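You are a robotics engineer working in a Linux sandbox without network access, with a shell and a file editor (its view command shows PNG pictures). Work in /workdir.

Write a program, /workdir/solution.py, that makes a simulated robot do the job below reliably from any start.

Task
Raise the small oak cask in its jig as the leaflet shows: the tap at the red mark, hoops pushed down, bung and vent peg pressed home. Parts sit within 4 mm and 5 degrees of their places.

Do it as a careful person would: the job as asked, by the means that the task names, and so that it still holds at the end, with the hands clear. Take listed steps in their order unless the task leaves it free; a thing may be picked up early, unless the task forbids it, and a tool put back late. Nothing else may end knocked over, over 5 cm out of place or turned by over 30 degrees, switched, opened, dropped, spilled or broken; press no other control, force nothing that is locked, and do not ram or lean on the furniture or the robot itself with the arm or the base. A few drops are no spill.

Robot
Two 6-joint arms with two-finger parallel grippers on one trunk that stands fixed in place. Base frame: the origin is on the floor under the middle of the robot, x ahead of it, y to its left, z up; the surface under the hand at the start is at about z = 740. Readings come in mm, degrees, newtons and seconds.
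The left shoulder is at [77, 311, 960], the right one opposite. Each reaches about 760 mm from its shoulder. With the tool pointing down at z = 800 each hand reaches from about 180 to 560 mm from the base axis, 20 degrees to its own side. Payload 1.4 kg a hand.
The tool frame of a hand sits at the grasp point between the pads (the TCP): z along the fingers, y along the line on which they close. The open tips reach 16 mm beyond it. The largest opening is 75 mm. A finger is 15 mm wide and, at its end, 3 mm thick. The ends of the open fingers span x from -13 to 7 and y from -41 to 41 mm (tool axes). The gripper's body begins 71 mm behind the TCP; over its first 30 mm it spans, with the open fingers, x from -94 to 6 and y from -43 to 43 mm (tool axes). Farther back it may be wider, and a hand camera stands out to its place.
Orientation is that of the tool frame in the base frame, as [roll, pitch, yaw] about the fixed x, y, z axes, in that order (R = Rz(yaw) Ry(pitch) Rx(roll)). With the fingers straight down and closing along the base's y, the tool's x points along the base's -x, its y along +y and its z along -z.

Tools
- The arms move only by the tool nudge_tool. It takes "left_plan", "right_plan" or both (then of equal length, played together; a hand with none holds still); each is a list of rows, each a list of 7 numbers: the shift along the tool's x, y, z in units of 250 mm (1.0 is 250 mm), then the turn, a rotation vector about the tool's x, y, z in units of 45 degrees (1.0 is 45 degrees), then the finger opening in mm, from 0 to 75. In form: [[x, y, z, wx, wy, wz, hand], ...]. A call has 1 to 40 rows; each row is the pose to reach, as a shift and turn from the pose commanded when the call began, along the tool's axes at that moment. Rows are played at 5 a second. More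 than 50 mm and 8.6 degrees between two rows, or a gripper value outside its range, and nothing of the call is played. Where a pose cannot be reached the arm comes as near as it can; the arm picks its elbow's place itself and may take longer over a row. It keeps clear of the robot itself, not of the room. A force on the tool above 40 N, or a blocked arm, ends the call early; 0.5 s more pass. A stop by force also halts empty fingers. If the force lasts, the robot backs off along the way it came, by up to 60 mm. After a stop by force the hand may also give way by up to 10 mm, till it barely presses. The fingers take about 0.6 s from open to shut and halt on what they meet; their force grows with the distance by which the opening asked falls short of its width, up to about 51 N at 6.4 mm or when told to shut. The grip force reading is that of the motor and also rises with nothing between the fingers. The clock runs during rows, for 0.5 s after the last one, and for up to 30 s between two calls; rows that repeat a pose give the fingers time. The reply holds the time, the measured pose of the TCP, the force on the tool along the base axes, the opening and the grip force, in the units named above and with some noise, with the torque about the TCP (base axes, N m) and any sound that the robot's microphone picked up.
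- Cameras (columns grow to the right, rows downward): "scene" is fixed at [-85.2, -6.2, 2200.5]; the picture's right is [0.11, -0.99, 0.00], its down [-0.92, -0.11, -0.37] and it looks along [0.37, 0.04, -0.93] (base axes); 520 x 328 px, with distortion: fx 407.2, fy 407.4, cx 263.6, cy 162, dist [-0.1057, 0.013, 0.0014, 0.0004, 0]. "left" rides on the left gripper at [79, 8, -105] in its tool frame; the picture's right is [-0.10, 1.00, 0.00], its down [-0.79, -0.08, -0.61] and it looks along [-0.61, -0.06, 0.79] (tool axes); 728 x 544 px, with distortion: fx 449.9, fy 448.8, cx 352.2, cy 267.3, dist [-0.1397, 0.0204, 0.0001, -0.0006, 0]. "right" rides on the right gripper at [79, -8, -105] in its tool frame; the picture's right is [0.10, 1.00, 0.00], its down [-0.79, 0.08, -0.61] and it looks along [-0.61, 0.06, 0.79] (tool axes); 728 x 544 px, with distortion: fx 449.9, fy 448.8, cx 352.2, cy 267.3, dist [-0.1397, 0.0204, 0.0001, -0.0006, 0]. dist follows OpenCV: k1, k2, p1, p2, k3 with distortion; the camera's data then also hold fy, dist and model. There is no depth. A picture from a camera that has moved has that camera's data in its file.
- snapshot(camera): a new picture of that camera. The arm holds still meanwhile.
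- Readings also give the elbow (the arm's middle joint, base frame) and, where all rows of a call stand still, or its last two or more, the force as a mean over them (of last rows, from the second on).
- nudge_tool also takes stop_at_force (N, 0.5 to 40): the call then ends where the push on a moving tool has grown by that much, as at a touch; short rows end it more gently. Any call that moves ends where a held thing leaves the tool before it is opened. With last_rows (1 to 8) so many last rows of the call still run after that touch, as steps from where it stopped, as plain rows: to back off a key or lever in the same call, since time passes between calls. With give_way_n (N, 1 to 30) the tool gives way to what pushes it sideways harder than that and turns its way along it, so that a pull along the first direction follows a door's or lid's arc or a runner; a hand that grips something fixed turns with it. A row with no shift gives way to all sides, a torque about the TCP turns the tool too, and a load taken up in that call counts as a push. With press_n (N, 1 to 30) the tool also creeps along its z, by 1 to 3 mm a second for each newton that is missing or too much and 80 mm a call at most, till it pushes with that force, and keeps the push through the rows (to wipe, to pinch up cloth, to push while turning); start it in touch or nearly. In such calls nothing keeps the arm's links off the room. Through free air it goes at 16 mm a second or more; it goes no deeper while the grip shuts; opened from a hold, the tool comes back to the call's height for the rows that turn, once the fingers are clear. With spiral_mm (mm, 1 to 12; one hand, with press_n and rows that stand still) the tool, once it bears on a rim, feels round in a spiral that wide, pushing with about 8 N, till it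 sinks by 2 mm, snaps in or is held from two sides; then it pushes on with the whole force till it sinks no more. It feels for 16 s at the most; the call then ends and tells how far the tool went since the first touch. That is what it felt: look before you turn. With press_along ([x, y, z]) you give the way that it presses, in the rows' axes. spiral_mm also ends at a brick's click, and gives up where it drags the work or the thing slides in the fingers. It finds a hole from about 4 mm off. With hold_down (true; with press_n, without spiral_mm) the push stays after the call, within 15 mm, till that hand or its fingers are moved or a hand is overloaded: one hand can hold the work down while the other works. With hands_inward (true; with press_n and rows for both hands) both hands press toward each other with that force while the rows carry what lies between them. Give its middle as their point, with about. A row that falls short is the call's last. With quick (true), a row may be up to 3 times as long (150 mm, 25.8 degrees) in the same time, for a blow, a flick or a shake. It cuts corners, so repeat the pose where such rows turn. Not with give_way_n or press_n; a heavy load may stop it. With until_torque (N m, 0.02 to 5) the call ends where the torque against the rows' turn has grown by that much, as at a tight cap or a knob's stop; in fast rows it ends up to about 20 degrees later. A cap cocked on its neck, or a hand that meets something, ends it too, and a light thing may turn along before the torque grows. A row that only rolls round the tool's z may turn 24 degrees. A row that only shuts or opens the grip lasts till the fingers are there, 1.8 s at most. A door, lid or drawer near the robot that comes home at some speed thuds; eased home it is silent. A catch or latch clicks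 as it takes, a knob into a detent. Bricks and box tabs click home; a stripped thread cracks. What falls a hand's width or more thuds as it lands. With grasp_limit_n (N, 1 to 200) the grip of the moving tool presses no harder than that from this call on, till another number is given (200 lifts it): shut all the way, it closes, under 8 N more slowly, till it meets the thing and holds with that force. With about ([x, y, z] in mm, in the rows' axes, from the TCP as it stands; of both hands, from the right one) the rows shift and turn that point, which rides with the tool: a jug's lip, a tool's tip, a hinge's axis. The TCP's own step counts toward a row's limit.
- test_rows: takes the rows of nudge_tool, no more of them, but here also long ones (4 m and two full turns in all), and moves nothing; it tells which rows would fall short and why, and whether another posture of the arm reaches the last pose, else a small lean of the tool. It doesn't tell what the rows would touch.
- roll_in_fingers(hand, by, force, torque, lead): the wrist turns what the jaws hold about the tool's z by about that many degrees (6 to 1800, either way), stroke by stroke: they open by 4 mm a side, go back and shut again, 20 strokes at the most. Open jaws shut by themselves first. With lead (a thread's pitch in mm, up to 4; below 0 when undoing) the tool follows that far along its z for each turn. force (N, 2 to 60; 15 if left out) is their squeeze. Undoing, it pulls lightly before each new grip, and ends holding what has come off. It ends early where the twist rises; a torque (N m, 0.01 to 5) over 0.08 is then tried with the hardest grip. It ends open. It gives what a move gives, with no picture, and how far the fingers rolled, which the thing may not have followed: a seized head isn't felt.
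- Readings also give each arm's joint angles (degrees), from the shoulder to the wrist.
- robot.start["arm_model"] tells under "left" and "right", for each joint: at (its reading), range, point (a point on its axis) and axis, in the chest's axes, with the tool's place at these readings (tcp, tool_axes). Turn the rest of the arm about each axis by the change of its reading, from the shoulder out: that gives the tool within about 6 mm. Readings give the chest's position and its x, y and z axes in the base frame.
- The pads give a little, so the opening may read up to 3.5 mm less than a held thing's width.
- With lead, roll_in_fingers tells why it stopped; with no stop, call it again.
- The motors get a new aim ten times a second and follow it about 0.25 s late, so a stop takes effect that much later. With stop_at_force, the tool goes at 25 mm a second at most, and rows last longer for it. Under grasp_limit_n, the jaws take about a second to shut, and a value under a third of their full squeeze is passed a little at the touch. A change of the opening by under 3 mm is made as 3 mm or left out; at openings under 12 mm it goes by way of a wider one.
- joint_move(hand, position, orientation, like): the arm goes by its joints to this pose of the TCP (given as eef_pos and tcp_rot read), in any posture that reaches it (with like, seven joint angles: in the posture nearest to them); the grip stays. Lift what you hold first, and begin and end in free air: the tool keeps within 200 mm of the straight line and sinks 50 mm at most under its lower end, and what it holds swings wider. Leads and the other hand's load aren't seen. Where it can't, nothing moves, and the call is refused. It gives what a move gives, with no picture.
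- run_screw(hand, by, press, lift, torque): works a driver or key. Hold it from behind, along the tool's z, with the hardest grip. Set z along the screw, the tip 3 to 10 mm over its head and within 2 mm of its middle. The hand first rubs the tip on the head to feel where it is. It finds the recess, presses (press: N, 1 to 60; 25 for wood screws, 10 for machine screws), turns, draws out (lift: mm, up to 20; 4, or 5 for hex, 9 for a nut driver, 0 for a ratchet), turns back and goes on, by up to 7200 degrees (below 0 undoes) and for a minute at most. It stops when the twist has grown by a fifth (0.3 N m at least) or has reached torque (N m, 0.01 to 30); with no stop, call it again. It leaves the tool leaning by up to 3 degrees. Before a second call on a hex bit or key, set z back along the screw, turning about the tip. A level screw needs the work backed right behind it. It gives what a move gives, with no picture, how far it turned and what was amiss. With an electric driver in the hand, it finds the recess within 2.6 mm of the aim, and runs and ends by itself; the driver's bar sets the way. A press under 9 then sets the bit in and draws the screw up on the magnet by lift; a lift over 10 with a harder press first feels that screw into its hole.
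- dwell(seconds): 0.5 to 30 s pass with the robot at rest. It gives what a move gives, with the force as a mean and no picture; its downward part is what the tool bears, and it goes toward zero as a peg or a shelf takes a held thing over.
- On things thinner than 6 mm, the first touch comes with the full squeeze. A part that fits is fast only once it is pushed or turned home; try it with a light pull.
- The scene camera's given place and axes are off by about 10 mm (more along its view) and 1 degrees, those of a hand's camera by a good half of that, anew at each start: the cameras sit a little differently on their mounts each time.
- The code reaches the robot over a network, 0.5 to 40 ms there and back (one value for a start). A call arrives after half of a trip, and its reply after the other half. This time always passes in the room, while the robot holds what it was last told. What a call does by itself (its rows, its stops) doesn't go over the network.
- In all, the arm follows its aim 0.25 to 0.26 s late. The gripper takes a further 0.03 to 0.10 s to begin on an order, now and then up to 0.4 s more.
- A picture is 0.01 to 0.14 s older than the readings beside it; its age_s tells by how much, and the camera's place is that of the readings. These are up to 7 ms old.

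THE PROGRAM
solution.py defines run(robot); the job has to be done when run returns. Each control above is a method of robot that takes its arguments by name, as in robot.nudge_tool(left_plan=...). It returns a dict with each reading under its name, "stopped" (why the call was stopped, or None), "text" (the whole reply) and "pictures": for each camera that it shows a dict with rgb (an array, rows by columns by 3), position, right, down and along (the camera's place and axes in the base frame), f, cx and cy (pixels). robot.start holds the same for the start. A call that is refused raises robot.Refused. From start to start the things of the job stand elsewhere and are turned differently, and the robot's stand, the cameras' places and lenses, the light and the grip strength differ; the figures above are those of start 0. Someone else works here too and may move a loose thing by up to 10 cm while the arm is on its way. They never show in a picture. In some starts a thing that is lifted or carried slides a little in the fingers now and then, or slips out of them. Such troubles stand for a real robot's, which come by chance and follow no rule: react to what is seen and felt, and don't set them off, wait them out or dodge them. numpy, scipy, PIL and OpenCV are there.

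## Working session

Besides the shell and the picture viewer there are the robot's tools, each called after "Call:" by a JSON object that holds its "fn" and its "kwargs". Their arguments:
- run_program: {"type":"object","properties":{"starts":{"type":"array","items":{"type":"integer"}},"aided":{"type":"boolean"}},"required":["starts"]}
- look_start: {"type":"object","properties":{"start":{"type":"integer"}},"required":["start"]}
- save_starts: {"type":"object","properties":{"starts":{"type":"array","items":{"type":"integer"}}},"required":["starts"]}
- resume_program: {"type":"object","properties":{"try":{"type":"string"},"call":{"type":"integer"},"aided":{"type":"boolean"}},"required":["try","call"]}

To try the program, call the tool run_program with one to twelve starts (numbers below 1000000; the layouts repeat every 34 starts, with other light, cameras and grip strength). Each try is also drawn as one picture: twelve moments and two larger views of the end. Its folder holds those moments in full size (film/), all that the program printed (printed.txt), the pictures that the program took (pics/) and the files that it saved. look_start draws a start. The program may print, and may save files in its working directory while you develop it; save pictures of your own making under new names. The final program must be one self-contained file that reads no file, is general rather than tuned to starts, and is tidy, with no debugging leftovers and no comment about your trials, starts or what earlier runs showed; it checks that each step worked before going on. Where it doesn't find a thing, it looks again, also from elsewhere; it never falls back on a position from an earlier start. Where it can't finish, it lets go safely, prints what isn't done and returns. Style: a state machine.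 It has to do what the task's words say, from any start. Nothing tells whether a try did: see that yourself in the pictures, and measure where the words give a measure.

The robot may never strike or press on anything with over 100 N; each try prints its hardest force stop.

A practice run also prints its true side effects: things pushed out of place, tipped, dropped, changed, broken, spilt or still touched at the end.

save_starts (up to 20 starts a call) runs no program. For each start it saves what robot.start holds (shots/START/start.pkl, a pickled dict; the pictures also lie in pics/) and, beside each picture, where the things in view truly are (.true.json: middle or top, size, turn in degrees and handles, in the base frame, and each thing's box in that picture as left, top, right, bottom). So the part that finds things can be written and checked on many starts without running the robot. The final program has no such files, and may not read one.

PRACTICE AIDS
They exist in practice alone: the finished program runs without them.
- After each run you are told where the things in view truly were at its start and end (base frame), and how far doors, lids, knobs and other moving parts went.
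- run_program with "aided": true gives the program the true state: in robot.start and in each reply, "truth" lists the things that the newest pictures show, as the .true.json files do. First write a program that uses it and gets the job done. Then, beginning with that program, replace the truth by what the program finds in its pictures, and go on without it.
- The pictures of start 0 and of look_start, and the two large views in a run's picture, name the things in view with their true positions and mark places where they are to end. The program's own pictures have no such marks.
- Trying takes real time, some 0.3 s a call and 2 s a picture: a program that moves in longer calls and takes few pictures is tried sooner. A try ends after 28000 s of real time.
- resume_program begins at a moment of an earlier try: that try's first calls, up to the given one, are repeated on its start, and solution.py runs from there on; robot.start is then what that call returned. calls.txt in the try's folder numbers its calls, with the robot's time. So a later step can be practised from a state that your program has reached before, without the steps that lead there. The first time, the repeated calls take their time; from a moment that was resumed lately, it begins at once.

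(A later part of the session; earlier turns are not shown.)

```bash
cd /workdir/dev; cat src/35_parts.py src/36_parts.py src/75_plan.py src/80_handle.py
```

```text
FINGER_FRONT = np.array([[6.3, 1.6, 15.8], [6.4, 4.06, 5.0], [6.7, 7.0, -12.9], [6.0, 18.3, -37.5], [8.0, 23.7, -57.0]])
FINGER_BACK = np.array([[-3.9, -0.3, 15.8], [-14.15, -0.3, 5.0], [-30.0, 0.6, -12.9], [-46.5, 0.8, -37.5], [-80.0, 0.6, -57.0]])


@lru_cache(60)
def hand_shape(width):
    """The gripper in its tool frame at an opening; only the finger edges that are known well are marked."""
    shape = Shape(3.0)
    for side in (1, -1):
        front, back = [(line + [0, width / 2, 0]) * [1, side, 1] for line in (FINGER_FRONT, FINGER_BACK)]
        inner, outer = front.copy(), back.copy()
        inner[:, 1] = side * width / 2
        outer[:, 1] += side * np.array([1.9, 3.5, 4.5, 8.0, 20.0])
        for k in range(4):
            shape.block(np.concatenate([line[k:k + 2] for line in (front, back, inner, outer)]), "hand", False)
            shape.line(front[k], front[k + 1])
            if k < 3 and width > 45:
                shape.line(back[k], back[k + 1])
        shape.line(front[0], inner[0] - [0, side * 0.2, 0])
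    shape.box(-96, 8, -45, 45, -86, -57, "unknown", False)
    return shape.box(-80, -10, -35, 35, -240, -86, "unknown", False)


def stave_shape(tap):
    """A stave in the cask's frame: it stands on z = 0 with its round face toward +x."""
    shape, half = Shape(4.5), np.radians(17.85)

    def section(z, outer):
        a = np.linspace(-half, half, 7)
        return np.r_[np.c_[outer * np.cos(a), outer * np.sin(a), np.full(7, z)],
                     [(52.8, side * 52.8 * np.tan(half), z) for side in (1, -1)]]

    for run in STAVE_RUNS:
        for lower, upper in zip(run, run[1:]):
            shape.block(np.r_[section(*lower), section(*upper)], "oak")
    angles = np.linspace(-half, half, 5)
    for pair in zip(angles, angles[1:]):
        shape.block([(r * np.cos(a), r * np.sin(a), z) for a in pair for r, z in STAVE_RIM], "oak")
    for box in TAP if tap else ():
        shape.box(*box, "brass", False)
    return shape


STAVE_RUNS = [[(0, 62.4), (20.5, 62.4)], [(20.5, 64), (42, 68.1), (62, 70.1), (91.8, 70.1)],
              [(91.8, 67.6), (107, 67.2), (130, 65)], [(130, 62.5), (142, 62.3)]]
STAVE_RIM = [(62.3, 142), (62, 146), (60.6, 150), (57, 150), (56.5, 142)]
TAP = [(66, 97, -7.5, 7.5, 34, 50), (83, 93, -4.5, 4.5, 27, 36), (84, 92, -15, 15, 50, 59)]
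STAVE, TAP_STAVE = stave_shape(False), stave_shape(True)
FOOT = np.array([57.6, 0.0, 0.0])
JIG = (Shape().box(-95, 90, -90, 90, 0, 14, "jig").tube(68.3, 75.3, 13, 22, "jig")
       .prism(ring(55.4, 0, 10, 18), 13, 28, "jig").prism([(-93.7, -12.3), (-93.7, 12.3), (-76.5, 0)], 14.7, 15, "mark"))
IRON = Shape().tube(62.7, 64.85, 0, 20, "iron")
COPPER = Shape().tube(67.8, 69.3, 0, 16, "copper")
BOTTOM = Shape().prism(ring(55.3, 0, 10), 0, 8.3, "lid").box(-40, 40, -8, 8, 1, 22, "lid")
HEAD = Shape(6.0).tube(10.3, 55.7, 0, 8, "lid").tube(10.3, 18.8, 1, 21, "lid")
BUNG = Shape(3.0).tube(4.1, 14.6, 13, 28, "rubber").tube(4.1, 10, 0, 13.5, "rubber")
PEG = Shape(2.5).tube(0, 6, 13, 36.5, "pine").tube(0, 4, 0, 13.5, "pine")
RACK = Shape().box(-135.5, 135.5, -27, 37.1, 0, 26.2, "pine")
TRAY = Shape(5.0).box(-50, 50, -22, 22, 0, 19.4, "pine")
SOCKETS = [shift(52 * k, 1, 6) @ turn(2, -90) @ turn(1, 1.0) @ shift(-61, 0, 0) for k in range(-2, 3)]
TRAY_SEATS = {"bung": shift(-25.5, 0, 7), "peg": shift(24, 0, 7)}
WEIGHTS = {STAVE: 0.45, TAP_STAVE: 0.6, IRON: 1.2, COPPER: 0.85, BOTTOM: 0.55, HEAD: 0.55, BUNG: 0.1, PEG: 0.0}


def resting(shape, roll, pitch):
    """The pose of a shape that is rolled about its z, tipped over, and laid on the plane z = 0."""
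    turned = turn(1, -pitch) @ turn(2, roll) @ shift(*-shape.middle)
    return shift(0, 0, -apply(turned, shape.corners)[:, 2].min()) @ turned


FALLEN = {STAVE: [(0, 90), (180, 90), (108, 90), (-108, 90)], TAP_STAVE: [(0, 90), (180, 110), (85, 90), (-85, 90)],
          BUNG: [(0, 0), (0, 90)], PEG: [(0, 0), (0, 90)]}


# ---------------------------------------------------------------- the order of the staves

SLOTS = shift(0, 0, 15) @ turn(2, 180 + 36 * np.arange(10))


def approach(before, after):
    """From where, in a slot's frame, a stave comes in past the neighbours that are there."""
    return np.array([(4, 9, 22)[int(before) + int(after)], 8 * (int(before) - int(after)), 30.0])


def slot_of(cell, stave):
    """The slot in which a stave stands, or None."""
    jig = cell.bodies["jig"]
    if stave.stand is not jig or stave not in cell.staves():
        return None
    return int(norm(apply(jig.pose @ SLOTS, [FOOT])[:, 0] - apply(stave.pose, FOOT)).argmin())


def way_in(cell, slot):
    filled = [slot_of(cell, stave) for stave in cell.staves()]
    return approach((slot - 1) % 10 in filled, (slot + 1) % 10 in filled)


class StavePlanner:
    """Finds in which order, and by which arm and grasp, the staves can be brought to their slots.

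    Places are the ten slots and the spots of the staves outside. The cask is taken apart in thought, by a
    beam search; a slot out of direct reach is served by way of a free one, where the grasp is changed.
    Slots remote from the watching arm are best filled before those that would screen them from it.
    """

    def __init__(self, cell):
        standing = {slot_of(cell, stave): stave for stave in cell.staves()}
        slots = cell.bodies["jig"].pose @ SLOTS
        self.places = [standing.get(k) or Body("slot", STAVE, slots[k]) for k in range(10)]
        self.places += [stave for stave in cell.staves() if stave not in self.places]
        self.now = np.array([place.name != "slot" for place in self.places])
        self.ways = [(arm, pinch, k) for arm in cell.arms.values() for pinch in STAVE_PINCHES for k in range(len(pinch.poses))]
        self.offers = {(arm, place): plan_offers(arm, place) for arm in cell.arms.values() for place in self.places if lying(place)}
        with cell.without(*self.places):
            tables = [self.tables(arm, pinch) for arm in cell.arms.values() for pinch in STAVE_PINCHES]
        self.take, self.put, self.close, self.take_past, self.put_past = map(np.concatenate, zip(*tables))
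        side = np.array([[1 if arm.hand == "left" else -1] for arm, _, _ in self.ways])
        self.remote = np.maximum(0.2 + np.cos(np.radians(heading(slots[:, :, 0]) - 35 * side)), 0)
        self.screen = np.maximum(-0.5 - np.cos(np.radians(heading(slots[:, :, 0]) - 65 * side)), 0)

    def tables(self, arm, pinch):
        """Costs by grasp and place: of taking, putting and closing a gap, and of doing so past each other place."""
        count = len(self.places)
        take, put, close = np.full((3, len(pinch.poses), count), np.inf)
        past = np.zeros((2, len(pinch.poses), count, count))
        for k, place in enumerate(self.places):
            if lying(place):
                for index, lifting in self.offers[arm, place].items() if pinch is BY_FACES else ():
                    take[index, k] = lifting.cost + pinch.costs[index]
                past[0, :, k, 10:] = [4 * (norm(other.centre() - place.centre()) < 200) for other in self.places[10:]]
                continue
            tools, slot = place.pose @ pinch.poses, k < 10
            lift = place.pose[:3, :3] @ approach(0, 0) if slot else pinch.lift * UP
            take[:, k] = rate(arm, tools, pinch.opening, lift) + pinch.costs
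            if slot:
                put[:, k] = take[:, k] - pinch.costs
                close[:, k] = strain(arm, tools, place.pose[:3, :3] @ approach(1, 1))[1] + 3
            able = np.isfinite(take[:, k])
            for table, width, least in zip(past, (pinch.opening, pinch.width + RELEASE), (1.5, 0.3)) if able.any() else ():
                with arm.unbiased():
                    points, radii = arm.spheres(strain(arm, tools[able], lift)[0], width)
                for j, other in enumerate(self.places):
                    if norm(other.pose[:2, 3] - place.pose[:2, 3]) < 350 and (j != k or pinch is not BY_FACES):
                        local = apply(inv(other.pose), points)
                        gap = other.shape.distance(local.reshape(-1, 3), np.resize(radii, local.size // 3))
                        table[able, k, j] = nearness(gap.reshape(local.shape[:-1]).min((0, 2)), least)
            past[1, :, k, 10:][:, [norm(other.centre() - place.centre()) < 25 for other in self.places[10:]]] = np.inf
        own = np.diagonal(past, axis1=2, axis2=3).copy()
        past[:, :, range(count), range(count)] = 0
        return take + own[0], put + own[1], close, past[0], past[1]

    def undo(self, state, movable, sources):
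        """The moves that can have led to a state of the places, each as (cost, way, from, to)."""
        ends, moves = np.flatnonzero(state[:10] & movable[:10]), []
        starts = np.flatnonzero(~state & sources)
        if len(ends) and len(starts):
            closing = state[(ends - 1) % 10] & state[(ends + 1) % 10]
            put = self.put[:, ends] + self.put_past[:, ends][..., state].max(-1) + np.where(closing, self.close[:, ends], 0)
            put += 7 * self.remote[:, ends] * (self.screen @ state[:10])[:, None] ** 2
            beside = np.where(state, self.take_past[:, starts], 0)
            for i, end in enumerate(ends):
                cost = put[:, i:i + 1] + self.take[:, starts] + np.delete(beside, end, -1).max(-1) + 4
                moves += [(least, way, start, end) for least, way, start in zip(cost.min(0), cost.argmin(0), starts)
                          if np.isfinite(least)]
        return moves

    def first_move(self):
        """The first move of the best plan: for the tap stave until it stands at the mark, then for all the rest."""
        tap = np.array([place.shape is TAP_STAVE for place in self.places])
        slot = np.arange(len(tap)) < 10
        if tap[0]:
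            fixed, goal = tap, slot
        else:
            fixed = self.now & ~tap
            goal = fixed | (np.arange(len(tap)) == 0)
        beam, known, best = [(0.0, goal, None)], {goal.tobytes()}, (np.inf, None)
        for _ in range((self.now & ~fixed & ~slot).sum() + 7):
            found = {}
            for spent, state, _ in beam:
                for cost, *move in self.undo(state, ~fixed, (slot | self.now) & ~fixed):
                    earlier = state.copy()
                    earlier[move[1:]] = True, False
                    key = earlier.tobytes()
                    if (earlier == self.now).all():
                        best = min(best, (spent + cost, move), key=lambda pair: pair[0])
                    elif key not in known and spent + cost < found.get(key, best)[0]:
                        found[key] = spent + cost, earlier, move
            beam = sorted(found.values(), key=lambda item: item[0] + 12 * (self.now & ~item[1]).sum())[:150]
            known.update(state.tobytes() for _, state, _ in beam)
        if best[1] is None:
            raise Trouble("the staves cannot all be brought to their slots")
        way, start, end = best[1]
        arm, pinch, k = self.ways[way]
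        move = Move(arm, self.places[start], pinch, k, 0.0)
        move.slot, move.lifting = int(end), self.offers.get((arm, move.body), {}).get(k)
        return move


# ---------------------------------------------------------------- handling

IN_HAND = np.array([1.3, 1.2, 1.3, 0.5, 1.5, 0.5])
SLIDING = np.array([True, False, True, False, True, False])
STANDING = np.array([0.5, 1.2, 0.4, 0.5, 1.6, 0.8])
IN_GROOVE = np.array([1, 1, 0.3, 0.5, 0.7, 1])
IN_SOCKET = np.array([0.8, 1, 0.3, 0.5, 0.7, 0.2])


def footing(cell):
    """The jig and what lies at the foot of the cask, as marks for the cameras."""
    return [body for body in cell.group(cell.bodies["jig"]) if body.pose[2, 3] < TABLE + 40 and body not in cell.staves()]


def offset(target, body, point=(0, 0, 0)):
    """How far a point of a body is from where a target pose has it, in the target's axes."""
    return apply(inv(target) @ body.pose, point) - point


def loose_camera(view, middle, doubt, riders=()):
    return Loose(view, doubt * np.array([1, 1, 0.6, 0.16, 0.16, 0.16]), inv(view.pose) @ shift(*middle), riders)


def align(cell, view, anchors, middle, doubt=3.0):
    """Corrects the pose of a fresh view, and of its arm near a point, against things whose places are known.

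    The view is marked as astray if they should show in it but do not.
    """
    arm = cell.arms[view.hand]
    if anchors:
        loose = loose_camera(view, middle, doubt, [arm.held] if arm.held else [])
        results = fit([view], anchors, cell.scene, [loose], [loose]).values()
        if not any(seen(result, 0.55) for result in results):
            loose.set(np.zeros(6))
            view.astray = any(result.count > 12 for result in results)
    arm.local = view.pose @ inv(arm.calibration.tool(view.q) @ arm.calibration.mount())
    return view


def locate(cell, views, anchors, body, sigma, pivot=np.eye(4), doubt=3.0, wider=3.0):
    """Fits a body to fresh views, which are aligned with the anchors. Returns how well it fits; None if it is not seen.

    A poor fit is tried again with a wider sigma. If it stays poor, the body keeps its pose.
    """
    middle, anchors = body.centre(), [anchor for anchor in anchors if anchor is not body]
    for view in views:
        align(cell, view, anchors, middle, doubt)
    trials = [(0.45, None, {thing: thing.pose for thing in (body, *views)})]
    for freedom, handicap in ((1.0, 0.0), (wider, 0.07)):
        loose = Loose(body, np.multiply(freedom, sigma), pivot)
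        cameras = [loose_camera(view, middle, doubt) for view in views if anchors]
        result = fit(views, [*anchors, body], cell.scene, [loose, *cameras], [loose])[body]
        trials.append((result.overall - handicap, result, {thing: thing.pose for thing in (body, *views)}))
        for thing, at in trials[0][2].items():
            thing.pose = at
        if result.overall > 0.8:
            break
    _, result, poses = max(trials, key=lambda trial: trial[0])
    for thing, at in poses.items():
        thing.pose = at
    for view in views:
        align(cell, view, [], middle)
    for arm in cell.arms.values():
        if arm.held is body:
            arm.take(body)
        arm.carry()
    return result


def sight_held(cell, arm, eyes, anchors, doubt=1.0):
    """Corrects where an arm's load is, from the cameras of some arms.

    A load can slide far only in the plane of the pads, and the other arm's camera alone tells little else.
    """
    sigma = doubt * IN_HAND * np.where(SLIDING | (arm in eyes), 1, 0.3)
    views = [cell.look(eye) for eye in eyes]
    return locate(cell, views, anchors, arm.held, sigma, inv(arm.grip) @ shift(0, 0, 10), wider=1 + 2 * SLIDING)


def go(cell, arm, posture, opening=None):
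    """Travels to a posture; the other arm is parked first if it is in the way."""
    other = cell.other(arm)
    arm.local = np.eye(4)
    if not other.held and apart(arm.spheres(posture[None]), other.spheres(other.q))[0] < 45:
        cell.park(other)
    try:
        arm.travel(posture, opening)
    except NoWay:
        cell.park(other)
        arm.travel(posture, opening)


def watch(cell, arm, points, skip=(), planned=(), along=np.zeros(3), elevation=(15, 60)):
    """Brings an arm's camera to where it sees the points, clear of the postures planned for the other arm.

    A line of sight that follows the given direction is preferred. If there is no such place, the arm is parked.
    Returns whether it watches.
    """
    other, middle = cell.other(arm), points.mean(0)
    arm.local = np.eye(4)
    for distance in ((180, 300), (280, 430)):
        options = np.r_[[arm.q], cell.viewpoints(arm, middle, distance, elevation, 12000, 170)]
        for posture in planned:
            options = options[apart(arm.spheres(options), other.spheres(posture)) > 45] if len(options) else options
        if not len(options):
            continue
        gaps, shown = arm.gaps(options), cell.visible(arm, options, points, skip).mean(1)
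        sight = (arm.tool(options) @ arm.calibration.mount())[:, :3, 3] - middle
        merit = 8 * shown - norm(sight) / 100 - norm((options - arm.q) * arm.LEVER) / 700
        merit += 0.4 * (options == arm.q).all(1) + np.minimum(gaps, 40) / 30 + np.abs(unit(sight[:, :2]) @ along[:2])
        rise = np.degrees(np.arcsin(unit(sight)[:, 2]))
        able = (gaps > 18) & (shown > 0.2) & (rise > elevation[0] - 5) & (rise < elevation[1] + 5)
        for posture in options[able][np.argsort(-merit[able])[:3]]:
            with suppress(NoWay):
                if (posture != arm.q).any():
                    arm.travel(posture, 75)
                return True
    cell.park(arm)
    return False


def reach_for(cell, move):
    """Brings the open fingers round a part, looking at it twice on the way."""
    arm, body, pinch = move.arm, move.body, move.pinch
    in_jig = body.stand is cell.bodies["jig"]
    anchors = footing(cell) if in_jig else cell.group(body.stand)
    go(cell, arm, arm.calibration.solve(raised(body.pose @ move.grasp, pinch.lift))[0], pinch.opening)
    for height, doubt in ((pinch.depth + 5, 4.0), (0, 1.5)):
        if body.shape in (STAVE, TAP_STAVE) and anchors:
            sigma, pivot = (1 + doubt / 4) * IN_GROOVE if in_jig else IN_SOCKET, shift(*FOOT)
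        elif anchors:
            sigma, pivot = [1.5, 1.5, 0.5, 0.6, 0.6, 1], np.eye(4)
        else:
            sigma, pivot = doubt * np.array([1, 1, 0.6, 0.16, 0.16, 0.5]), shift(*apply(move.grasp, [0, 0, 10]))
        view = cell.look(arm)
        if not locate(cell, [view], anchors, body, sigma, pivot, doubt) or view.astray and not in_jig and body.stand is not cell.refound:
            raise Trouble(f"the {body.name} is not where it was")
        arm.settle(raised(body.pose @ move.grasp, height), 1.5 + height / 8, (0, 0, 12), 2 if height else 3)


def grasp(cell, move):
    """Closes the fingers on a part and makes sure that they have it."""
    arm, body, pinch, hold = move.arm, move.body, move.pinch, move.hold
    reach_for(cell, move)
    arm.shut(pinch.width, squeeze=pinch.squeeze)
    if pinch is BY_FACES and not 6 < arm.width < 9.2:
        hold = raised(hold, 3.5 * np.sign(arm.width - 8))
        arm.set_opening(pinch.opening)
        arm.settle(body.pose @ hold, 1.5, (0, 0, 12), 2)
        arm.shut(pinch.width)
    if not 0.55 * pinch.width - 0.3 < arm.width < pinch.width + 4:
        let_go(arm, pinch)
        raise Trouble(f"the fingers have missed the {body.name}")
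    body.pose, body.stand, cell.refound = arm.tool() @ inv(hold), None, None
    arm.take(body)


def pick(cell, move):
    """Takes a part, from where it sits or from the other hand, and lifts it clear."""
    arm, giver, body = move.arm, cell.other(move.arm), move.body
    slot = slot_of(cell, body)
    away = move.pinch.lift * UP if slot is None else body.pose[:3, :3] @ way_in(cell, slot)
    grasp(cell, move)
    if giver.held is body:
        giver.take(None)
        giver.set_opening(65)
        giver.slide(giver.tool() @ shift(0, 0, -35))
    arm.ease(raised(arm.tool(), 24), fade=0)
    arm.slide(raised(arm.tool(), away - 24 * UP))


def bring(cell, move, targets):
    """Carries the held part to above the best of its targets, and returns that one."""
    arm, pinch = move.arm, move.pinch
    for hold in (inv(arm.grip), move.hold):
        index = cheapest(arm, arm.held, pinch, hold[None], np.zeros(1), targets)[2]
        if index is not None:
            go(cell, arm, arm.calibration.solve(raised(targets[index], pinch.lift) @ hold)[0])
            return targets[index]
    raise Trouble(f"the {arm.held.name} cannot be set down as it is held")


def within_reach(arm, targets, point):
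    """The least tip of the held part about one of its points that lets the arm reach all the targets."""
    a, b = grid(*[np.arange(-4, 4.1, 0.5)] * 2)
    tips = shift(*point) @ turn(0, a) @ turn(1, b) @ shift(*-point)
    room = arm.solve(targets[:, None] @ tips @ inv(arm.grip))[1].min(0)
    return tips[np.argmax(np.minimum(room, 5) - 0.7 * np.hypot(a, b))]


def steer(arm, target, point=(0, 0, 0), within=1.0, tries=3):
    """Moves the held part through free air to a pose, with most care for one of its points."""
    arm.settle(target @ inv(arm.grip), within, apply(arm.grip, point), tries)


def bear(arm, target, force, point=(0, 0, 0), fade=2, tremor=1.5):
    """Moves the held part to a pose while one of its points pushes with a force (N, in the pose's axes)."""
    arm.ease(target @ inv(arm.grip), 2.0, target[:3, :3] @ force, apply(arm.grip, point), fade, tremor)


def stir(arm, target, radius, down):
    """Rubs the held part round a pose under a light push, so that it finds its hole."""
    spiral = ring(radius, 0, 12)[np.arange(13) % 12] * np.interp(range(13), [0, 2, 8, 12], [0.3, 1, 1, 0])[:, None]
    arm.ease(target @ shift(*spiral.T) @ inv(arm.grip), 4.0, -down * UP, arm.grip[:3, 3], 2, 1.5)


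def let_go(arm, pinch):
    """Opens the fingers a little and lifts them off."""
    arm.take(None)
    arm.ease(arm.tool(), fade=4, tremor=1.2)
    arm.set_opening(pinch.width + RELEASE)
    arm.ease(raised(arm.tool(), pinch.depth + 4), fade=0, tremor=1.5)
    arm.slide(raised(arm.tool(), pinch.lift - pinch.depth - 4))


def back_off(arm):
    """Frees a hand that may be in touch with something: empty fingers open a little, and the hand rises."""
    if not arm.held and arm.opening < 1:
        arm.set_opening(arm.width + RELEASE)
    if arm.gaps(arm.q[None], skip=[arm.cell.other(arm)])[0] < 10:
        with suppress(Trouble):
            arm.slide(raised(arm.tool(), 25))


FINGERTIP = np.array([(x, y, 15.8) for x in (-3.9, 6.3) for y in (-1.6, 1.6)])


def poke(cell, body, spot, ways, force, flank=0.0):
    """Brings the closed fingertips down to a spot, and from there along some ways while they push on a body.

    It is the fingers' flank so high above their tips that keeps to the line. Returns whether an arm can do so.
    """
    toward, lean, roll = grid(np.arange(0, 360, 30), np.arange(5, 66, 10), np.arange(0, 360, 30))
    turns = turn(2, toward) @ turn(1, lean) @ turn(2, roll) @ DOWN
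    tips = FINGERTIP[(apply(turns, FINGERTIP) @ (unit(force) - 0.3 * UP)).argmax(1)]
    tools = shift(*(spot - flank * turns[:, :3, 2] / turns[:, 2:3, 2] * [1, 1, 0]).T) @ turns @ shift(*-tips.T)
    costs = [rate(arm, tools, 0, 30) + rate(arm, raised(tools, ways[-1]), 0, 0, [body], 0.5) for arm in cell.arms.values()]
    costs = np.array(costs) + (lean / 35) ** 2 - 2 * turns[:, :3, 2] @ unit(force)
    if np.isinf(costs).all():
        return False
    which, best = np.unravel_index(costs.argmin(), costs.shape)
    arm, tool = cell.arms[HANDS[which]], tools[best]
    go(cell, arm, arm.calibration.solve(raised(tool, 30))[0], 0)
    align(cell, cell.look(arm), cell.group(body.stand) or [body], spot, 2.0)
    arm.settle(tool, 2.0, tips[best], 2)
    for way in ways:
        arm.ease(raised(tool, way), 3.0, force, tips[best], 3, 1.6)
    relieved = raised(tool, ways[-1] - unit(force) * (ways[-1] @ unit(force)))
    arm.ease(relieved, 5.0, fade=0)
    arm.slide(raised(relieved, 30))
    return True
```

```bash
cd /workdir/dev; cat src/82_fetch.py src/85_steps.py src/87_top.py
```

```text
# ---------------------------------------------------------------- parts that are hard to get at

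def clearance(cell, body, poses):
    """How far a body would keep from all other things at each of some poses."""
    return cell.gaps(apply(poses, body.shape.skin()), 0.0, [body], floor=0)


def square_up(cell, move):
    """Turns the bottom where it lies, by closing the fingers askew on its bar."""
    arm, body = move.arm, move.body
    reach_for(cell, move)
    arm.shut(16, 17.0)
    turned = arm.tool() @ inv(move.hold)
    body.pose = on_table(*turned[:2, 3], heading(turned[:, 0]), body.pose[2, 3] - TABLE)
    arm.set_opening(40)
    arm.slide(raised(arm.tool(), 30))
    if not locate(cell, [cell.look(arm)], [], body, [6, 6, 1, 0.3, 0.3, 6]):
        raise Trouble("the bottom has not turned as meant")


def shove(cell, body):
    """Pushes a part over the table toward an arm and into open space: a hoop from inside, anything else from behind."""
    arm = cell.nearest(body.centre())
    ways = np.concatenate([ring(length, 0, 36) for length in (45, 80)])
    gaps = np.array([clearance(cell, body, shift(*(share * ways).T) @ body.pose) for share in np.linspace(0, 1, 5)])
    far, aside = norm((body.centre() + ways - arm.kinematics.base)[:, :2]), np.abs(body.centre() + ways)[:, 1]
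    costs = np.maximum(np.abs(far - 360), 40) + np.maximum(aside, 430) + 0.1 * norm(ways) - np.minimum(gaps[-1], 50) / 3
    free = np.flatnonzero(gaps.min(0) > np.minimum(gaps[0] - 1, 4))
    for way in ways[free[np.argsort(costs[free])]]:
        behind = ((body.centre() - apply(body.pose, body.shape.corners)) @ unit(way)).max()
        start, slack = (behind - 45, 35) if body.shape in (IRON, COPPER) else (-behind - 15, 10)
        spot = np.r_[body.centre()[:2], TABLE + 6] + start * unit(way)
        if poke(cell, body, spot, [0 * way, way + slack * unit(way)], -3 * UP, 13):
            body.pose = raised(body.pose, way)
            return
    raise Trouble(f"the fingertips cannot get at the {body.name}")


def offer(cell, move):
    """Has the other arm, which holds the stave, present it to the move's arm."""
    giver = cell.other(move.arm)
    sight_held(cell, giver, [giver], [], 2.5)
    taking = strain(move.arm, MEETINGS @ move.grasp, move.pinch.lift)
    for hold in (inv(giver.grip), move.lifting.hold):
        posture = meeting(move.arm, move.body, strain(giver, MEETINGS @ hold, 0), taking)
        if posture is not None:
            return go(cell, giver, posture)
    raise Trouble(f"the {move.body.name} cannot be handed over as it is held")


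def free_spots(cell, body, attitudes):
    """Poses in which a body would rest on the table in one of some attitudes, as far from all else as can be."""
    centred = [pose(T[:3, :3], -T[:3, :3] @ body.shape.middle) for T in attitudes]
    laid = np.array([raised(T, -apply(T, body.shape.corners)[:, 2].min()) for T in centred])
    spots = (on_table(*grid(range(330, 641, 30), range(-330, 511, 30), range(0, 360, 30)))[:, None] @ laid).reshape(-1, 4, 4)
    gaps = clearance(cell, body, spots)
    return spots[gaps > min(45, 0.8 * gaps.max())]


def lay_down(cell, move, spots):
    """Puts the held part down on the best of some spots."""
    arm = move.arm
    spot = bring(cell, move, spots)
    arm.ease(spot @ inv(arm.grip), force=-UP, point=apply(arm.grip, move.body.shape.middle))
    let_go(arm, move.pinch)
    move.body.pose = spot


def plan_shift(cell, move):
    """A move that lays a part where another move can take it; None if there is none."""
    spots = free_spots(cell, move.body, [move.body.pose])
    costs = rate(move.arm, spots @ move.grasp, move.pinch.opening, move.pinch.lift, [move.body])
    spots = spots[np.argsort(costs)[:min(150, np.isfinite(costs).sum())]]
    shifting = plan_move(cell, move.body, spots) if len(spots) else None
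    if not ready(shifting):
        return None
    shifting.spots = spots
    return shifting


def set_aside(cell, move):
    """Lays the held part on a free spot of the table, so that it cannot fall over if that can be done."""
    body = move.body
    with suppress(Trouble):
        return lay_down(cell, move, free_spots(cell, body, [resting(body.shape, *way) for way in FALLEN.get(body.shape, [(0, 0)])]))
    lay_down(cell, move, free_spots(cell, body, [body.pose]))


# ---------------------------------------------------------------- putting parts in place

RIM = 165.0
SEATS = {"first iron hoop": 15.0, "bottom": 29.0, "copper hoop": 106.8, "second iron hoop": 145.0,
         "head": 153.0, "bung": 161.0, "peg": 176.0}
ENTRIES = {**SEATS, "copper hoop": RIM, "second iron hoop": RIM, "head": RIM, "bung": 174.0, "peg": 189.0}


def entries(cell, body):
    """The poses in which a part other than a stave may meet the jig or the cask."""
    return cell.bodies["jig"].pose @ shift(0, 0, ENTRIES[body.name]) @ (turn(2, [90, -90]) if body.shape is BOTTOM else AROUND)


def is_home(cell, body):
    """Whether a part is where it belongs in the end."""
    if body.name not in SEATS:
        foot = norm(apply(cell.bodies["jig"].pose @ SLOTS, [FOOT])[:, 0] - apply(body.pose, FOOT))
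        return foot.min() < 3.5 and tilt(body.pose) < 7
    errors = untwist(inv(raised(entries(cell, body), SEATS[body.name] - ENTRIES[body.name])) @ body.pose)
    error = errors[np.abs(errors[:, 5]).argmin()]
    return norm(error[:3]) < 3.5 and (norm(error[3:]) < 4.5 or body.shape is not BOTTOM and tilt(body.pose) < 6)


def lay_in_jig(cell, move):
    """Sets the held hoop or bottom down in the jig."""
    arm, body, anchors = move.arm, move.body, footing(cell)
    if body.shape is BOTTOM:
        sight_held(cell, arm, [arm], [], 2.5)
    target = bring(cell, move, entries(cell, body))
    for _ in range(3):
        for height, doubt in ((17, 2.5), (12, 1.0)):
            sight_held(cell, arm, [arm], anchors, doubt)
            steer(arm, raised(target, height), within=height / 12)
        bear(arm, raised(target, -1), -2.5 * UP, fade=6, tremor=1.8)
        if offset(target, body)[2] < 3:
            break
        arm.ease(raised(arm.tool(), 17))
    let_go(arm, move.pinch)
    body.pose = target
    if not locate(cell, [cell.look(arm)], anchors, body, [1, 1, 0.3, 0.3, 0.3, 1.5 * (body.shape is BOTTOM)]) or not is_home(cell, body):
        raise Trouble(f"the {body.name} is not seen to lie as it should")
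    body.pose = target @ twist(untwist(inv(target) @ body.pose) * [1, 1, 0, 0, 0, 1] * (body.shape is BOTTOM))


def feel_for_groove(arm, seat, tip, free_side):
    """Puts the held stave's foot on the hoop, slides it inward until it drops, and lets it down along the hoop.

    The touch on the hoop tells the seat's height better than sight does. Returns the foot's offset and the seat as felt.
    """
    def foot():
        return offset(seat, arm.held, FOOT)

    def push(x, y, z, outward, down, fade=2):
        bear(arm, seat @ shift(x, y * free_side, z) @ tip, [outward, 0, -down], FOOT, fade)

    push(6, 0, 19, 0, 1.2)
    touch = foot()[2]
    if abs(touch - 20.7) > 2 and touch > 11:
        push(6, 0, touch - 3, 0, 1.2)
        if foot()[2] > touch - 1.5:
            seat = raised(seat, foot()[2] - 20.5)
    for side, inward, down in ((0, 0.5, 1.6), (1.5, 0.9, 1.6), (1.5, 0.3, 3), (3.5, 1.4, 1.6), (3, 0.3, 3), (-2, 1.4, 2), (-1.5, 0.3, 4)):
        if foot()[2] > 17.5 and foot()[0] > -8:
            push(0, side, 19.5, -inward, down)
    for side, outward, down in ((0, 0.1, 1), (1.5, 0.6, 2.5), (-1.5, -0.3, 4), (0, 0, 7)):
        before = np.inf
        while (down == 1 or foot()[2] > 2.8) and foot()[0] < 3.5 + 20 * (down == 1) and foot()[2] < min(18.5, before - 1.5):
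            before = foot()[2]
            push(0.3, side, max(before - 4, 0), outward, down, 1)
    return foot(), seat


def stand_in_slot(cell, move):
    """Sets the held stave in its slot, while the other arm watches. Returns whether it is clearly seen to stand there."""
    arm, other, stave, jig, anchors = move.arm, cell.other(move.arm), move.body, cell.bodies["jig"], footing(cell)
    seat, way = jig.pose @ SLOTS[move.slot], way_in(cell, move.slot)
    stations = seat @ shift(*np.array([way * [1.5, 1.5, 1], way, [6, 0, 27], [0, 0, 0]]).T)
    planned, room = arm.calibration.solve(stations @ within_reach(arm, stations[1:], FOOT) @ inv(arm.grip))
    first = 0 if room[0] > 8 and arm.gaps(planned[:1], skip=[other])[0] > 6 else 1
    go(cell, arm, planned[first])
    marks = np.r_[apply(stave.pose, [(62, y, z) for y in (-17, 17) for z in (0, 5, 60, 135)]),
                  apply(seat, [(66, y, 22) for y in (-25, 0, 25)]), apply(jig.pose, ring(100, 14, 4, 45))]
    eyes = [other] * watch(cell, other, marks, [stave], planned[first:], 1.5 * arm.tool()[:3, 1]) + [arm]
    sight_held(cell, arm, eyes, anchors, 1.3)
    aim = seat
    for attempt in range(5):
        tip = within_reach(arm, stations[2:], FOOT)
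        for x in (15, 6, 6, 6) if way[0] > 12 and attempt == 0 else (6, 6, 6):
            steer(arm, aim @ shift(x, 0, 27) @ tip, FOOT, 1.8, 2)
            sight_held(cell, arm, eyes if attempt else eyes[:1], anchors, 0.6)
            if (np.abs(offset(aim, stave, FOOT)[:2] - [6, 0]) < [3, 2]).all():
                break
        foot, felt = feel_for_groove(arm, aim, tip, (np.sign(way[1]) or 1) * (-1) ** (attempt // 2))
        if foot[2] < 3.5:
            break
        arm.ease(np.array([raised(stave.pose, 29 - foot[2]), felt @ shift(8, 0, 29) @ tip]) @ inv(arm.grip), fade=0)
        outside, inside = foot[2] < 11 and foot[0] > 2, foot[2] > 17 and foot[0] < 3
        aim = aim @ shift(5 * int(inside) - 6 * int(outside), 0, 0)
    else:
        arm.ease(stations[1] @ tip @ inv(arm.grip), fade=0)
        raise Trouble(f"the {stave.name} has not gone into the groove")
    if abs(foot[1]) > 1.5:
        bear(arm, felt @ shift(0, -0.5 * foot[1], foot[2]) @ tip, [0, 0, -0.9], FOOT, 4)
    let_go(arm, move.pinch)
    stave.pose = seat
    return seen(locate(cell, [cell.look(eyes[0])], anchors, stave, STANDING, shift(*FOOT)))


# ---------------------------------------------------------------- the top of the cask

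def leaning(cell, slots, angles):
    return cell.bodies["jig"].pose @ SLOTS[slots] @ shift(*FOOT) @ turn(1, angles) @ shift(*-FOOT)


def view_cask(cell, marks, elevation):
    """A picture of some points of the cask (jig frame), by the nearest free arm that can take it; aligned with the jig."""
    jig = cell.bodies["jig"]
    for arm in sorted(cell.arms.values(), key=lambda arm: norm(arm.tool()[:2, 3] - jig.pose[:2, 3])):
        if not arm.held and watch(cell, arm, apply(jig.pose, np.r_[marks, ring(110, 14, 4, 45)]), elevation=elevation):
            return align(cell, cell.look(arm), footing(cell), apply(jig.pose, marks.mean(0)))
    raise Trouble("no camera can get a view of the cask")


def rim_lines(cell, view):
    """For each slot, the outward lean at which the bright line of a stave's rim shows best, and how clearly it does."""
    angles, (a, r) = np.arange(-2, 8, 0.2), grid(np.radians(np.linspace(-13, 13, 7)), [58.8, 54.3, 63.8])
    rims = apply(leaning(cell, np.arange(10)[:, None], angles), np.c_[r * np.cos(a), r * np.sin(a), 150 + 0 * r])
    pixels, shown = view.shows(rims.reshape(-1, len(r), 3))
    light, shown = [each.reshape(10, len(angles), 7, 3) for each in (sample(view.light()[1], pixels).mean(-1), shown)]
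    ridge = np.sort((light[..., 0] - light[..., 1:].max(-1)) * shown.all(-1), -1)[..., -4]
    return np.maximum(angles[ridge.argmax(1)], 0), ridge.max(1)


def measure_leans(cell):
    """Gives the staves in the jig the leans that their rims show. Returns those whose rims are not to be seen."""
    unseen = {slot_of(cell, stave): stave for stave in cell.staves() if stave.stand is cell.bodies["jig"]}
    for elevation in ((45, 85), (65, 88), (30, 48)):
        if unseen:
            with suppress(Trouble):
                marks = apply(SLOTS[list(unseen)], ring(72, 152, 24)[[-1, 1]]).reshape(-1, 3)
                leans, clarity = rim_lines(cell, view_cask(cell, marks, elevation))
                for slot in set(np.flatnonzero(clarity > 0.2)) & set(unseen):
                    unseen.pop(slot).pose = leaning(cell, slot, leans[slot])
    return list(unseen.values())


def crown(cell):
    """What stands at the top of the cask, as marks for the cameras."""
    marks = [body for body in cell.group(cell.bodies["jig"]) if body.pose[2, 3] > TABLE + 100]
    return marks if cell.bodies["head"] in marks else marks + cell.staves()


def hover(cell, move, anchors):
    """Lines the held part up just above where it enters the cask. Returns that pose, and the arms that watch."""
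    arm, body, other = move.arm, move.body, cell.other(move.arm)
    target = bring(cell, move, entries(cell, body))
    marks = apply(target, np.r_[ring(body.shape.half[0] + 2, 1, 8), ring(body.shape.half[0] + 2, 12, 8)])
    planned = [arm.q, arm.calibration.solve(raised(target, -10) @ inv(arm.grip))[0]]
    eyes = [other] * watch(cell, other, marks, [body], planned, arm.tool()[:3, 1], (25, 65)) + [arm]
    sight_held(cell, arm, eyes, anchors, 2.0)
    steer(arm, raised(target, 13), within=2.0, tries=2)
    if not sight_held(cell, arm, eyes, anchors, 0.8):
        raise Trouble(f"the {body.name} is not seen in the fingers")
    return target, eyes


def work_in(arm, target, azimuth, steps):
    """Takes the held part through steps that shift and tip it toward an azimuth.

    A step gives the shift, the height, the tip that lowers that side, and the forces toward that side and down;
    without forces it goes through free air. Returns the height that the part has got to.
    """
    side = turn(2, azimuth - heading(target[:, 0]))
    for out, z, tip, *forces in steps:
        at = target @ side @ shift(out, 0, z) @ turn(1, tip) @ inv(side)
        if forces:
            bear(arm, at, forces[0] * side[:3, 0] - forces[1] * UP)
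        else:
            steer(arm, at, within=max(z / 2, 2.5), tries=2)
    return offset(target, arm.held)[2]


def lift_off(cell, arm, target, eyes, anchors):
    """Takes the held part back up after it has failed to go in, and looks at it anew."""
    work_in(arm, target, 0, [(0, max(offset(target, arm.held)[2], -8), 0), (0, 13, 0)])
    sight_held(cell, arm, eyes, anchors)


def hoop_heights(cell, view, hoop):
    """Heights above the jig of a hoop's lower edge along the side that faces a camera, where its colour shows."""
    jig, radius = cell.bodies["jig"].pose, hoop.shape.half[0]
    heights = SEATS[hoop.name] + np.arange(-12, 66 if hoop.shape is COPPER else 30, 0.5)
    a, z = grid(np.radians(heading(apply(inv(jig), view.pose[:3, 3])) + np.linspace(-48, 48, 25)), heights)
    pixels, shown = view.shows(apply(jig, np.c_[radius * np.cos(a), radius * np.sin(a), z]).reshape(25, -1, 3))
    contrast = (TONES[hoop.shape.tubes[0][4]] - TONES[KIND["oak"]]) * [0, 1, 1]
    metal = sample(view.light()[1], pixels) @ TO_TONES @ contrast / (contrast @ contrast)
    step = ndimage.convolve1d(metal, np.repeat([0.1, -0.1], 10), mode="nearest") * ndimage.minimum_filter1d(shown, 21)
    step = step.reshape(5, 5, -1).mean(1)
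    return heights[step.argmax(1)][step.max(1) > 0.3]


def check_hoop(cell, hoop):
    """Makes sure by sight that a hoop is down on its seat."""
    hoop.pose = cell.bodies["jig"].pose @ shift(0, 0, SEATS[hoop.name])
    for elevation in ((15, 40), (45, 60)):
        heights = hoop_heights(cell, view_cask(cell, ring(75, SEATS[hoop.name] + 8, 12), elevation), hoop)
        if len(heights) > 1 and abs(np.median(heights) - SEATS[hoop.name]) < 3.5:
            return
    raise Trouble(f"the {hoop.name} is not seen on its seat")


def check_seated(cell, body, eyes, anchors):
    """Makes sure by sight that the head, the bung or the peg is home."""
    seat = body.pose = cell.bodies["jig"].pose @ shift(0, 0, SEATS[body.name])
    if not seen(locate(cell, [cell.look(eye) for eye in eyes], anchors, body, [1, 1, 2, 1, 1, 0.01]), 0.5) or not is_home(cell, body):
        raise Trouble(f"the {body.name} is not seen on its seat")
    body.pose = seat


def ways_down(cell, arm):
    """Azimuths and depths at which to lower the copper hoop past the staves' ledges: by the fingers, or aslant.

    The tap draws its stave outward, so that side is avoided.
    """
    jig = cell.bodies["jig"].pose
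    fingers = heading(arm.tool()[:3, 3] - jig[:3, 3])
    from_tap = wrap(fingers - heading(-jig[:, 0]))
    ways = [(fingers, 27), (fingers + np.copysign(70, from_tap), 24)]
    return ways if abs(from_tap) > 55 else ways[::-1]


def fit_copper_hoop(cell, move):
    """Hooks the hoop over the staves that lean out, draws it across the others and works it down."""
    arm, hoop, jig, anchors = move.arm, move.body, cell.bodies["jig"], footing(cell)
    target, eyes = hover(cell, move, anchors)
    azimuth, hooked, drawn = plan_hooking(cell)
    work_in(arm, raised(target, hooked), azimuth, [(0, 13, 8), (0, 1, 8)])
    over = work_in(arm, raised(target, drawn), azimuth, [(-1.5, 0, 8, 0, 0), (-1.5, -6, 2.5, 0, 0.2), (-1.5, -15, 0, 0, 0.3)]) < -6.5
    for side, depth in ways_down(cell, arm) if over else ():
        work_in(arm, target, side, [(3, 6 - depth, 2, 0, 0.3), (2, -depth, 6, 0, 0.5)])
        sight_held(cell, arm, eyes[:1], anchors)
        if apply(inv(target) @ hoop.pose, ring(68, 0, 24))[:, 2].min() < -25:
            break
    else:
        lift_off(cell, arm, target, eyes, anchors)
        raise Trouble("the copper hoop has not gone over the staves")
    let_go(arm, move.pinch)
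    for stave in cell.staves():
        stave.pose = jig.pose @ SLOTS[slot_of(cell, stave)]
    check_hoop(cell, hoop)


def fit_top_hoop(cell, move):
    """Hooks the hoop over the rim across from the fingers, and pushes it down."""
    arm, anchors = move.arm, crown(cell)
    target, eyes = hover(cell, move, anchors)
    across = heading(target[:3, 3] - arm.tool()[:3, 3])
    steps = [(5, 13, 5), (5, 1.5, 5), (0, -0.5, 5, -0.6, 0.1), (0, -4, 1.5, -0.5, 0.7), (0, -8, 0, 0, 0.7)]
    for aside in (0, 60, -60):
        if work_in(arm, target, across + aside, steps) < -4.5:
            break
        lift_off(cell, arm, target, eyes, anchors)
    else:
        raise Trouble("the top hoop has not gone over the rim")
    let_go(arm, move.pinch)
    check_hoop(cell, move.body)


def set_head(cell, move):
    """Dips one edge of the head inside the rim, slides it up to the staves and presses it down level."""
    arm, anchors = move.arm, crown(cell)
    target, eyes = hover(cell, move, anchors)
    near = heading(arm.kinematics.base - target[:3, 3])
    steps = [(-5, 10, 5), (-5, 0, 5, 0, 0.2), (0, -2, 5, 0.7, 0.2), (0, -4, 1.5, 0.6, 0.8), (0, -12, 0, 0, 1.5)]
    for aside in (0, 120, -120):
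        if work_in(arm, target, near + aside, steps) < -4.5:
            break
        lift_off(cell, arm, target, eyes, anchors)
    else:
        raise Trouble("the head has not gone inside the rim")
    work_in(arm, target, 0, [(0, -12, 0, 0, 3), (0, -12, 0, 0, 0.5)])
    let_go(arm, move.pinch)
    check_seated(cell, move.body, eyes, anchors)


def in_hole(cell, body):
    """Whether a body is the bung or the peg and stands in its hole, pressed home or not."""
    if body.shape not in (BUNG, PEG):
        return False
    error = offset(cell.bodies["jig"].pose @ shift(0, 0, SEATS[body.name]), body)
    return norm(error[:2]) < 6 and -6 < error[2] < 11 and tilt(body.pose) < 15


def insert_plug(cell, move):
    """Feels the bung or the peg into its hole. One that was picked up lying is let go, to be taken anew from above."""
    arm, plug, anchors = move.arm, move.body, crown(cell)
    target, eyes = hover(cell, move, anchors)
    for _ in range(4):
        steer(arm, raised(target, 5))
        sight_held(cell, arm, eyes, anchors, 0.5)
        steer(arm, raised(target, 4))
        bear(arm, raised(target, -2), -0.8 * UP)
        for radius in (2.5, 5):
            if offset(target, plug)[2] > -2.5:
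                stir(arm, raised(target, -2), radius, 0.8)
        bear(arm, raised(target, -3), -4 * UP)
        if offset(target, plug)[2] > -6:
            arm.thrust(raised(target, -4) @ inv(arm.grip), -15 * UP, arm.grip[:3, 3])
        if cell.snapped or offset(target, plug)[2] < -5:
            break
        lift_off(cell, arm, target, eyes, anchors)
    else:
        raise Trouble(f"the {plug.name} has not found its hole")
    if move.pinch is not PINCHES[plug.shape]:
        let_go(arm, move.pinch)


def press_home(cell, move):
    """Presses the held bung or peg ever harder, until it is heard to snap in; failing that, looks at how deep it sits."""
    arm, plug = move.arm, move.body
    seat = cell.bodies["jig"].pose @ shift(0, 0, SEATS[plug.name])
    seat = seat @ turn(2, heading((inv(seat) @ plug.pose)[:, 0]))
    arm.shut(move.pinch.width)
    for force in (15, 24, 31, 37):
        if arm.held and in_hole(cell, plug) and not cell.snapped:
            arm.thrust(raised(seat, 2) @ inv(arm.grip), -force * UP, arm.grip[:3, 3])
    if not cell.snapped and not in_hole(cell, plug):
        raise Trouble(f"the {plug.name} has left its hole under the push")
    let_go(arm, move.pinch)
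    plug.pose = seat
    if not cell.snapped:
        check_seated(cell, plug, [arm], crown(cell))
```

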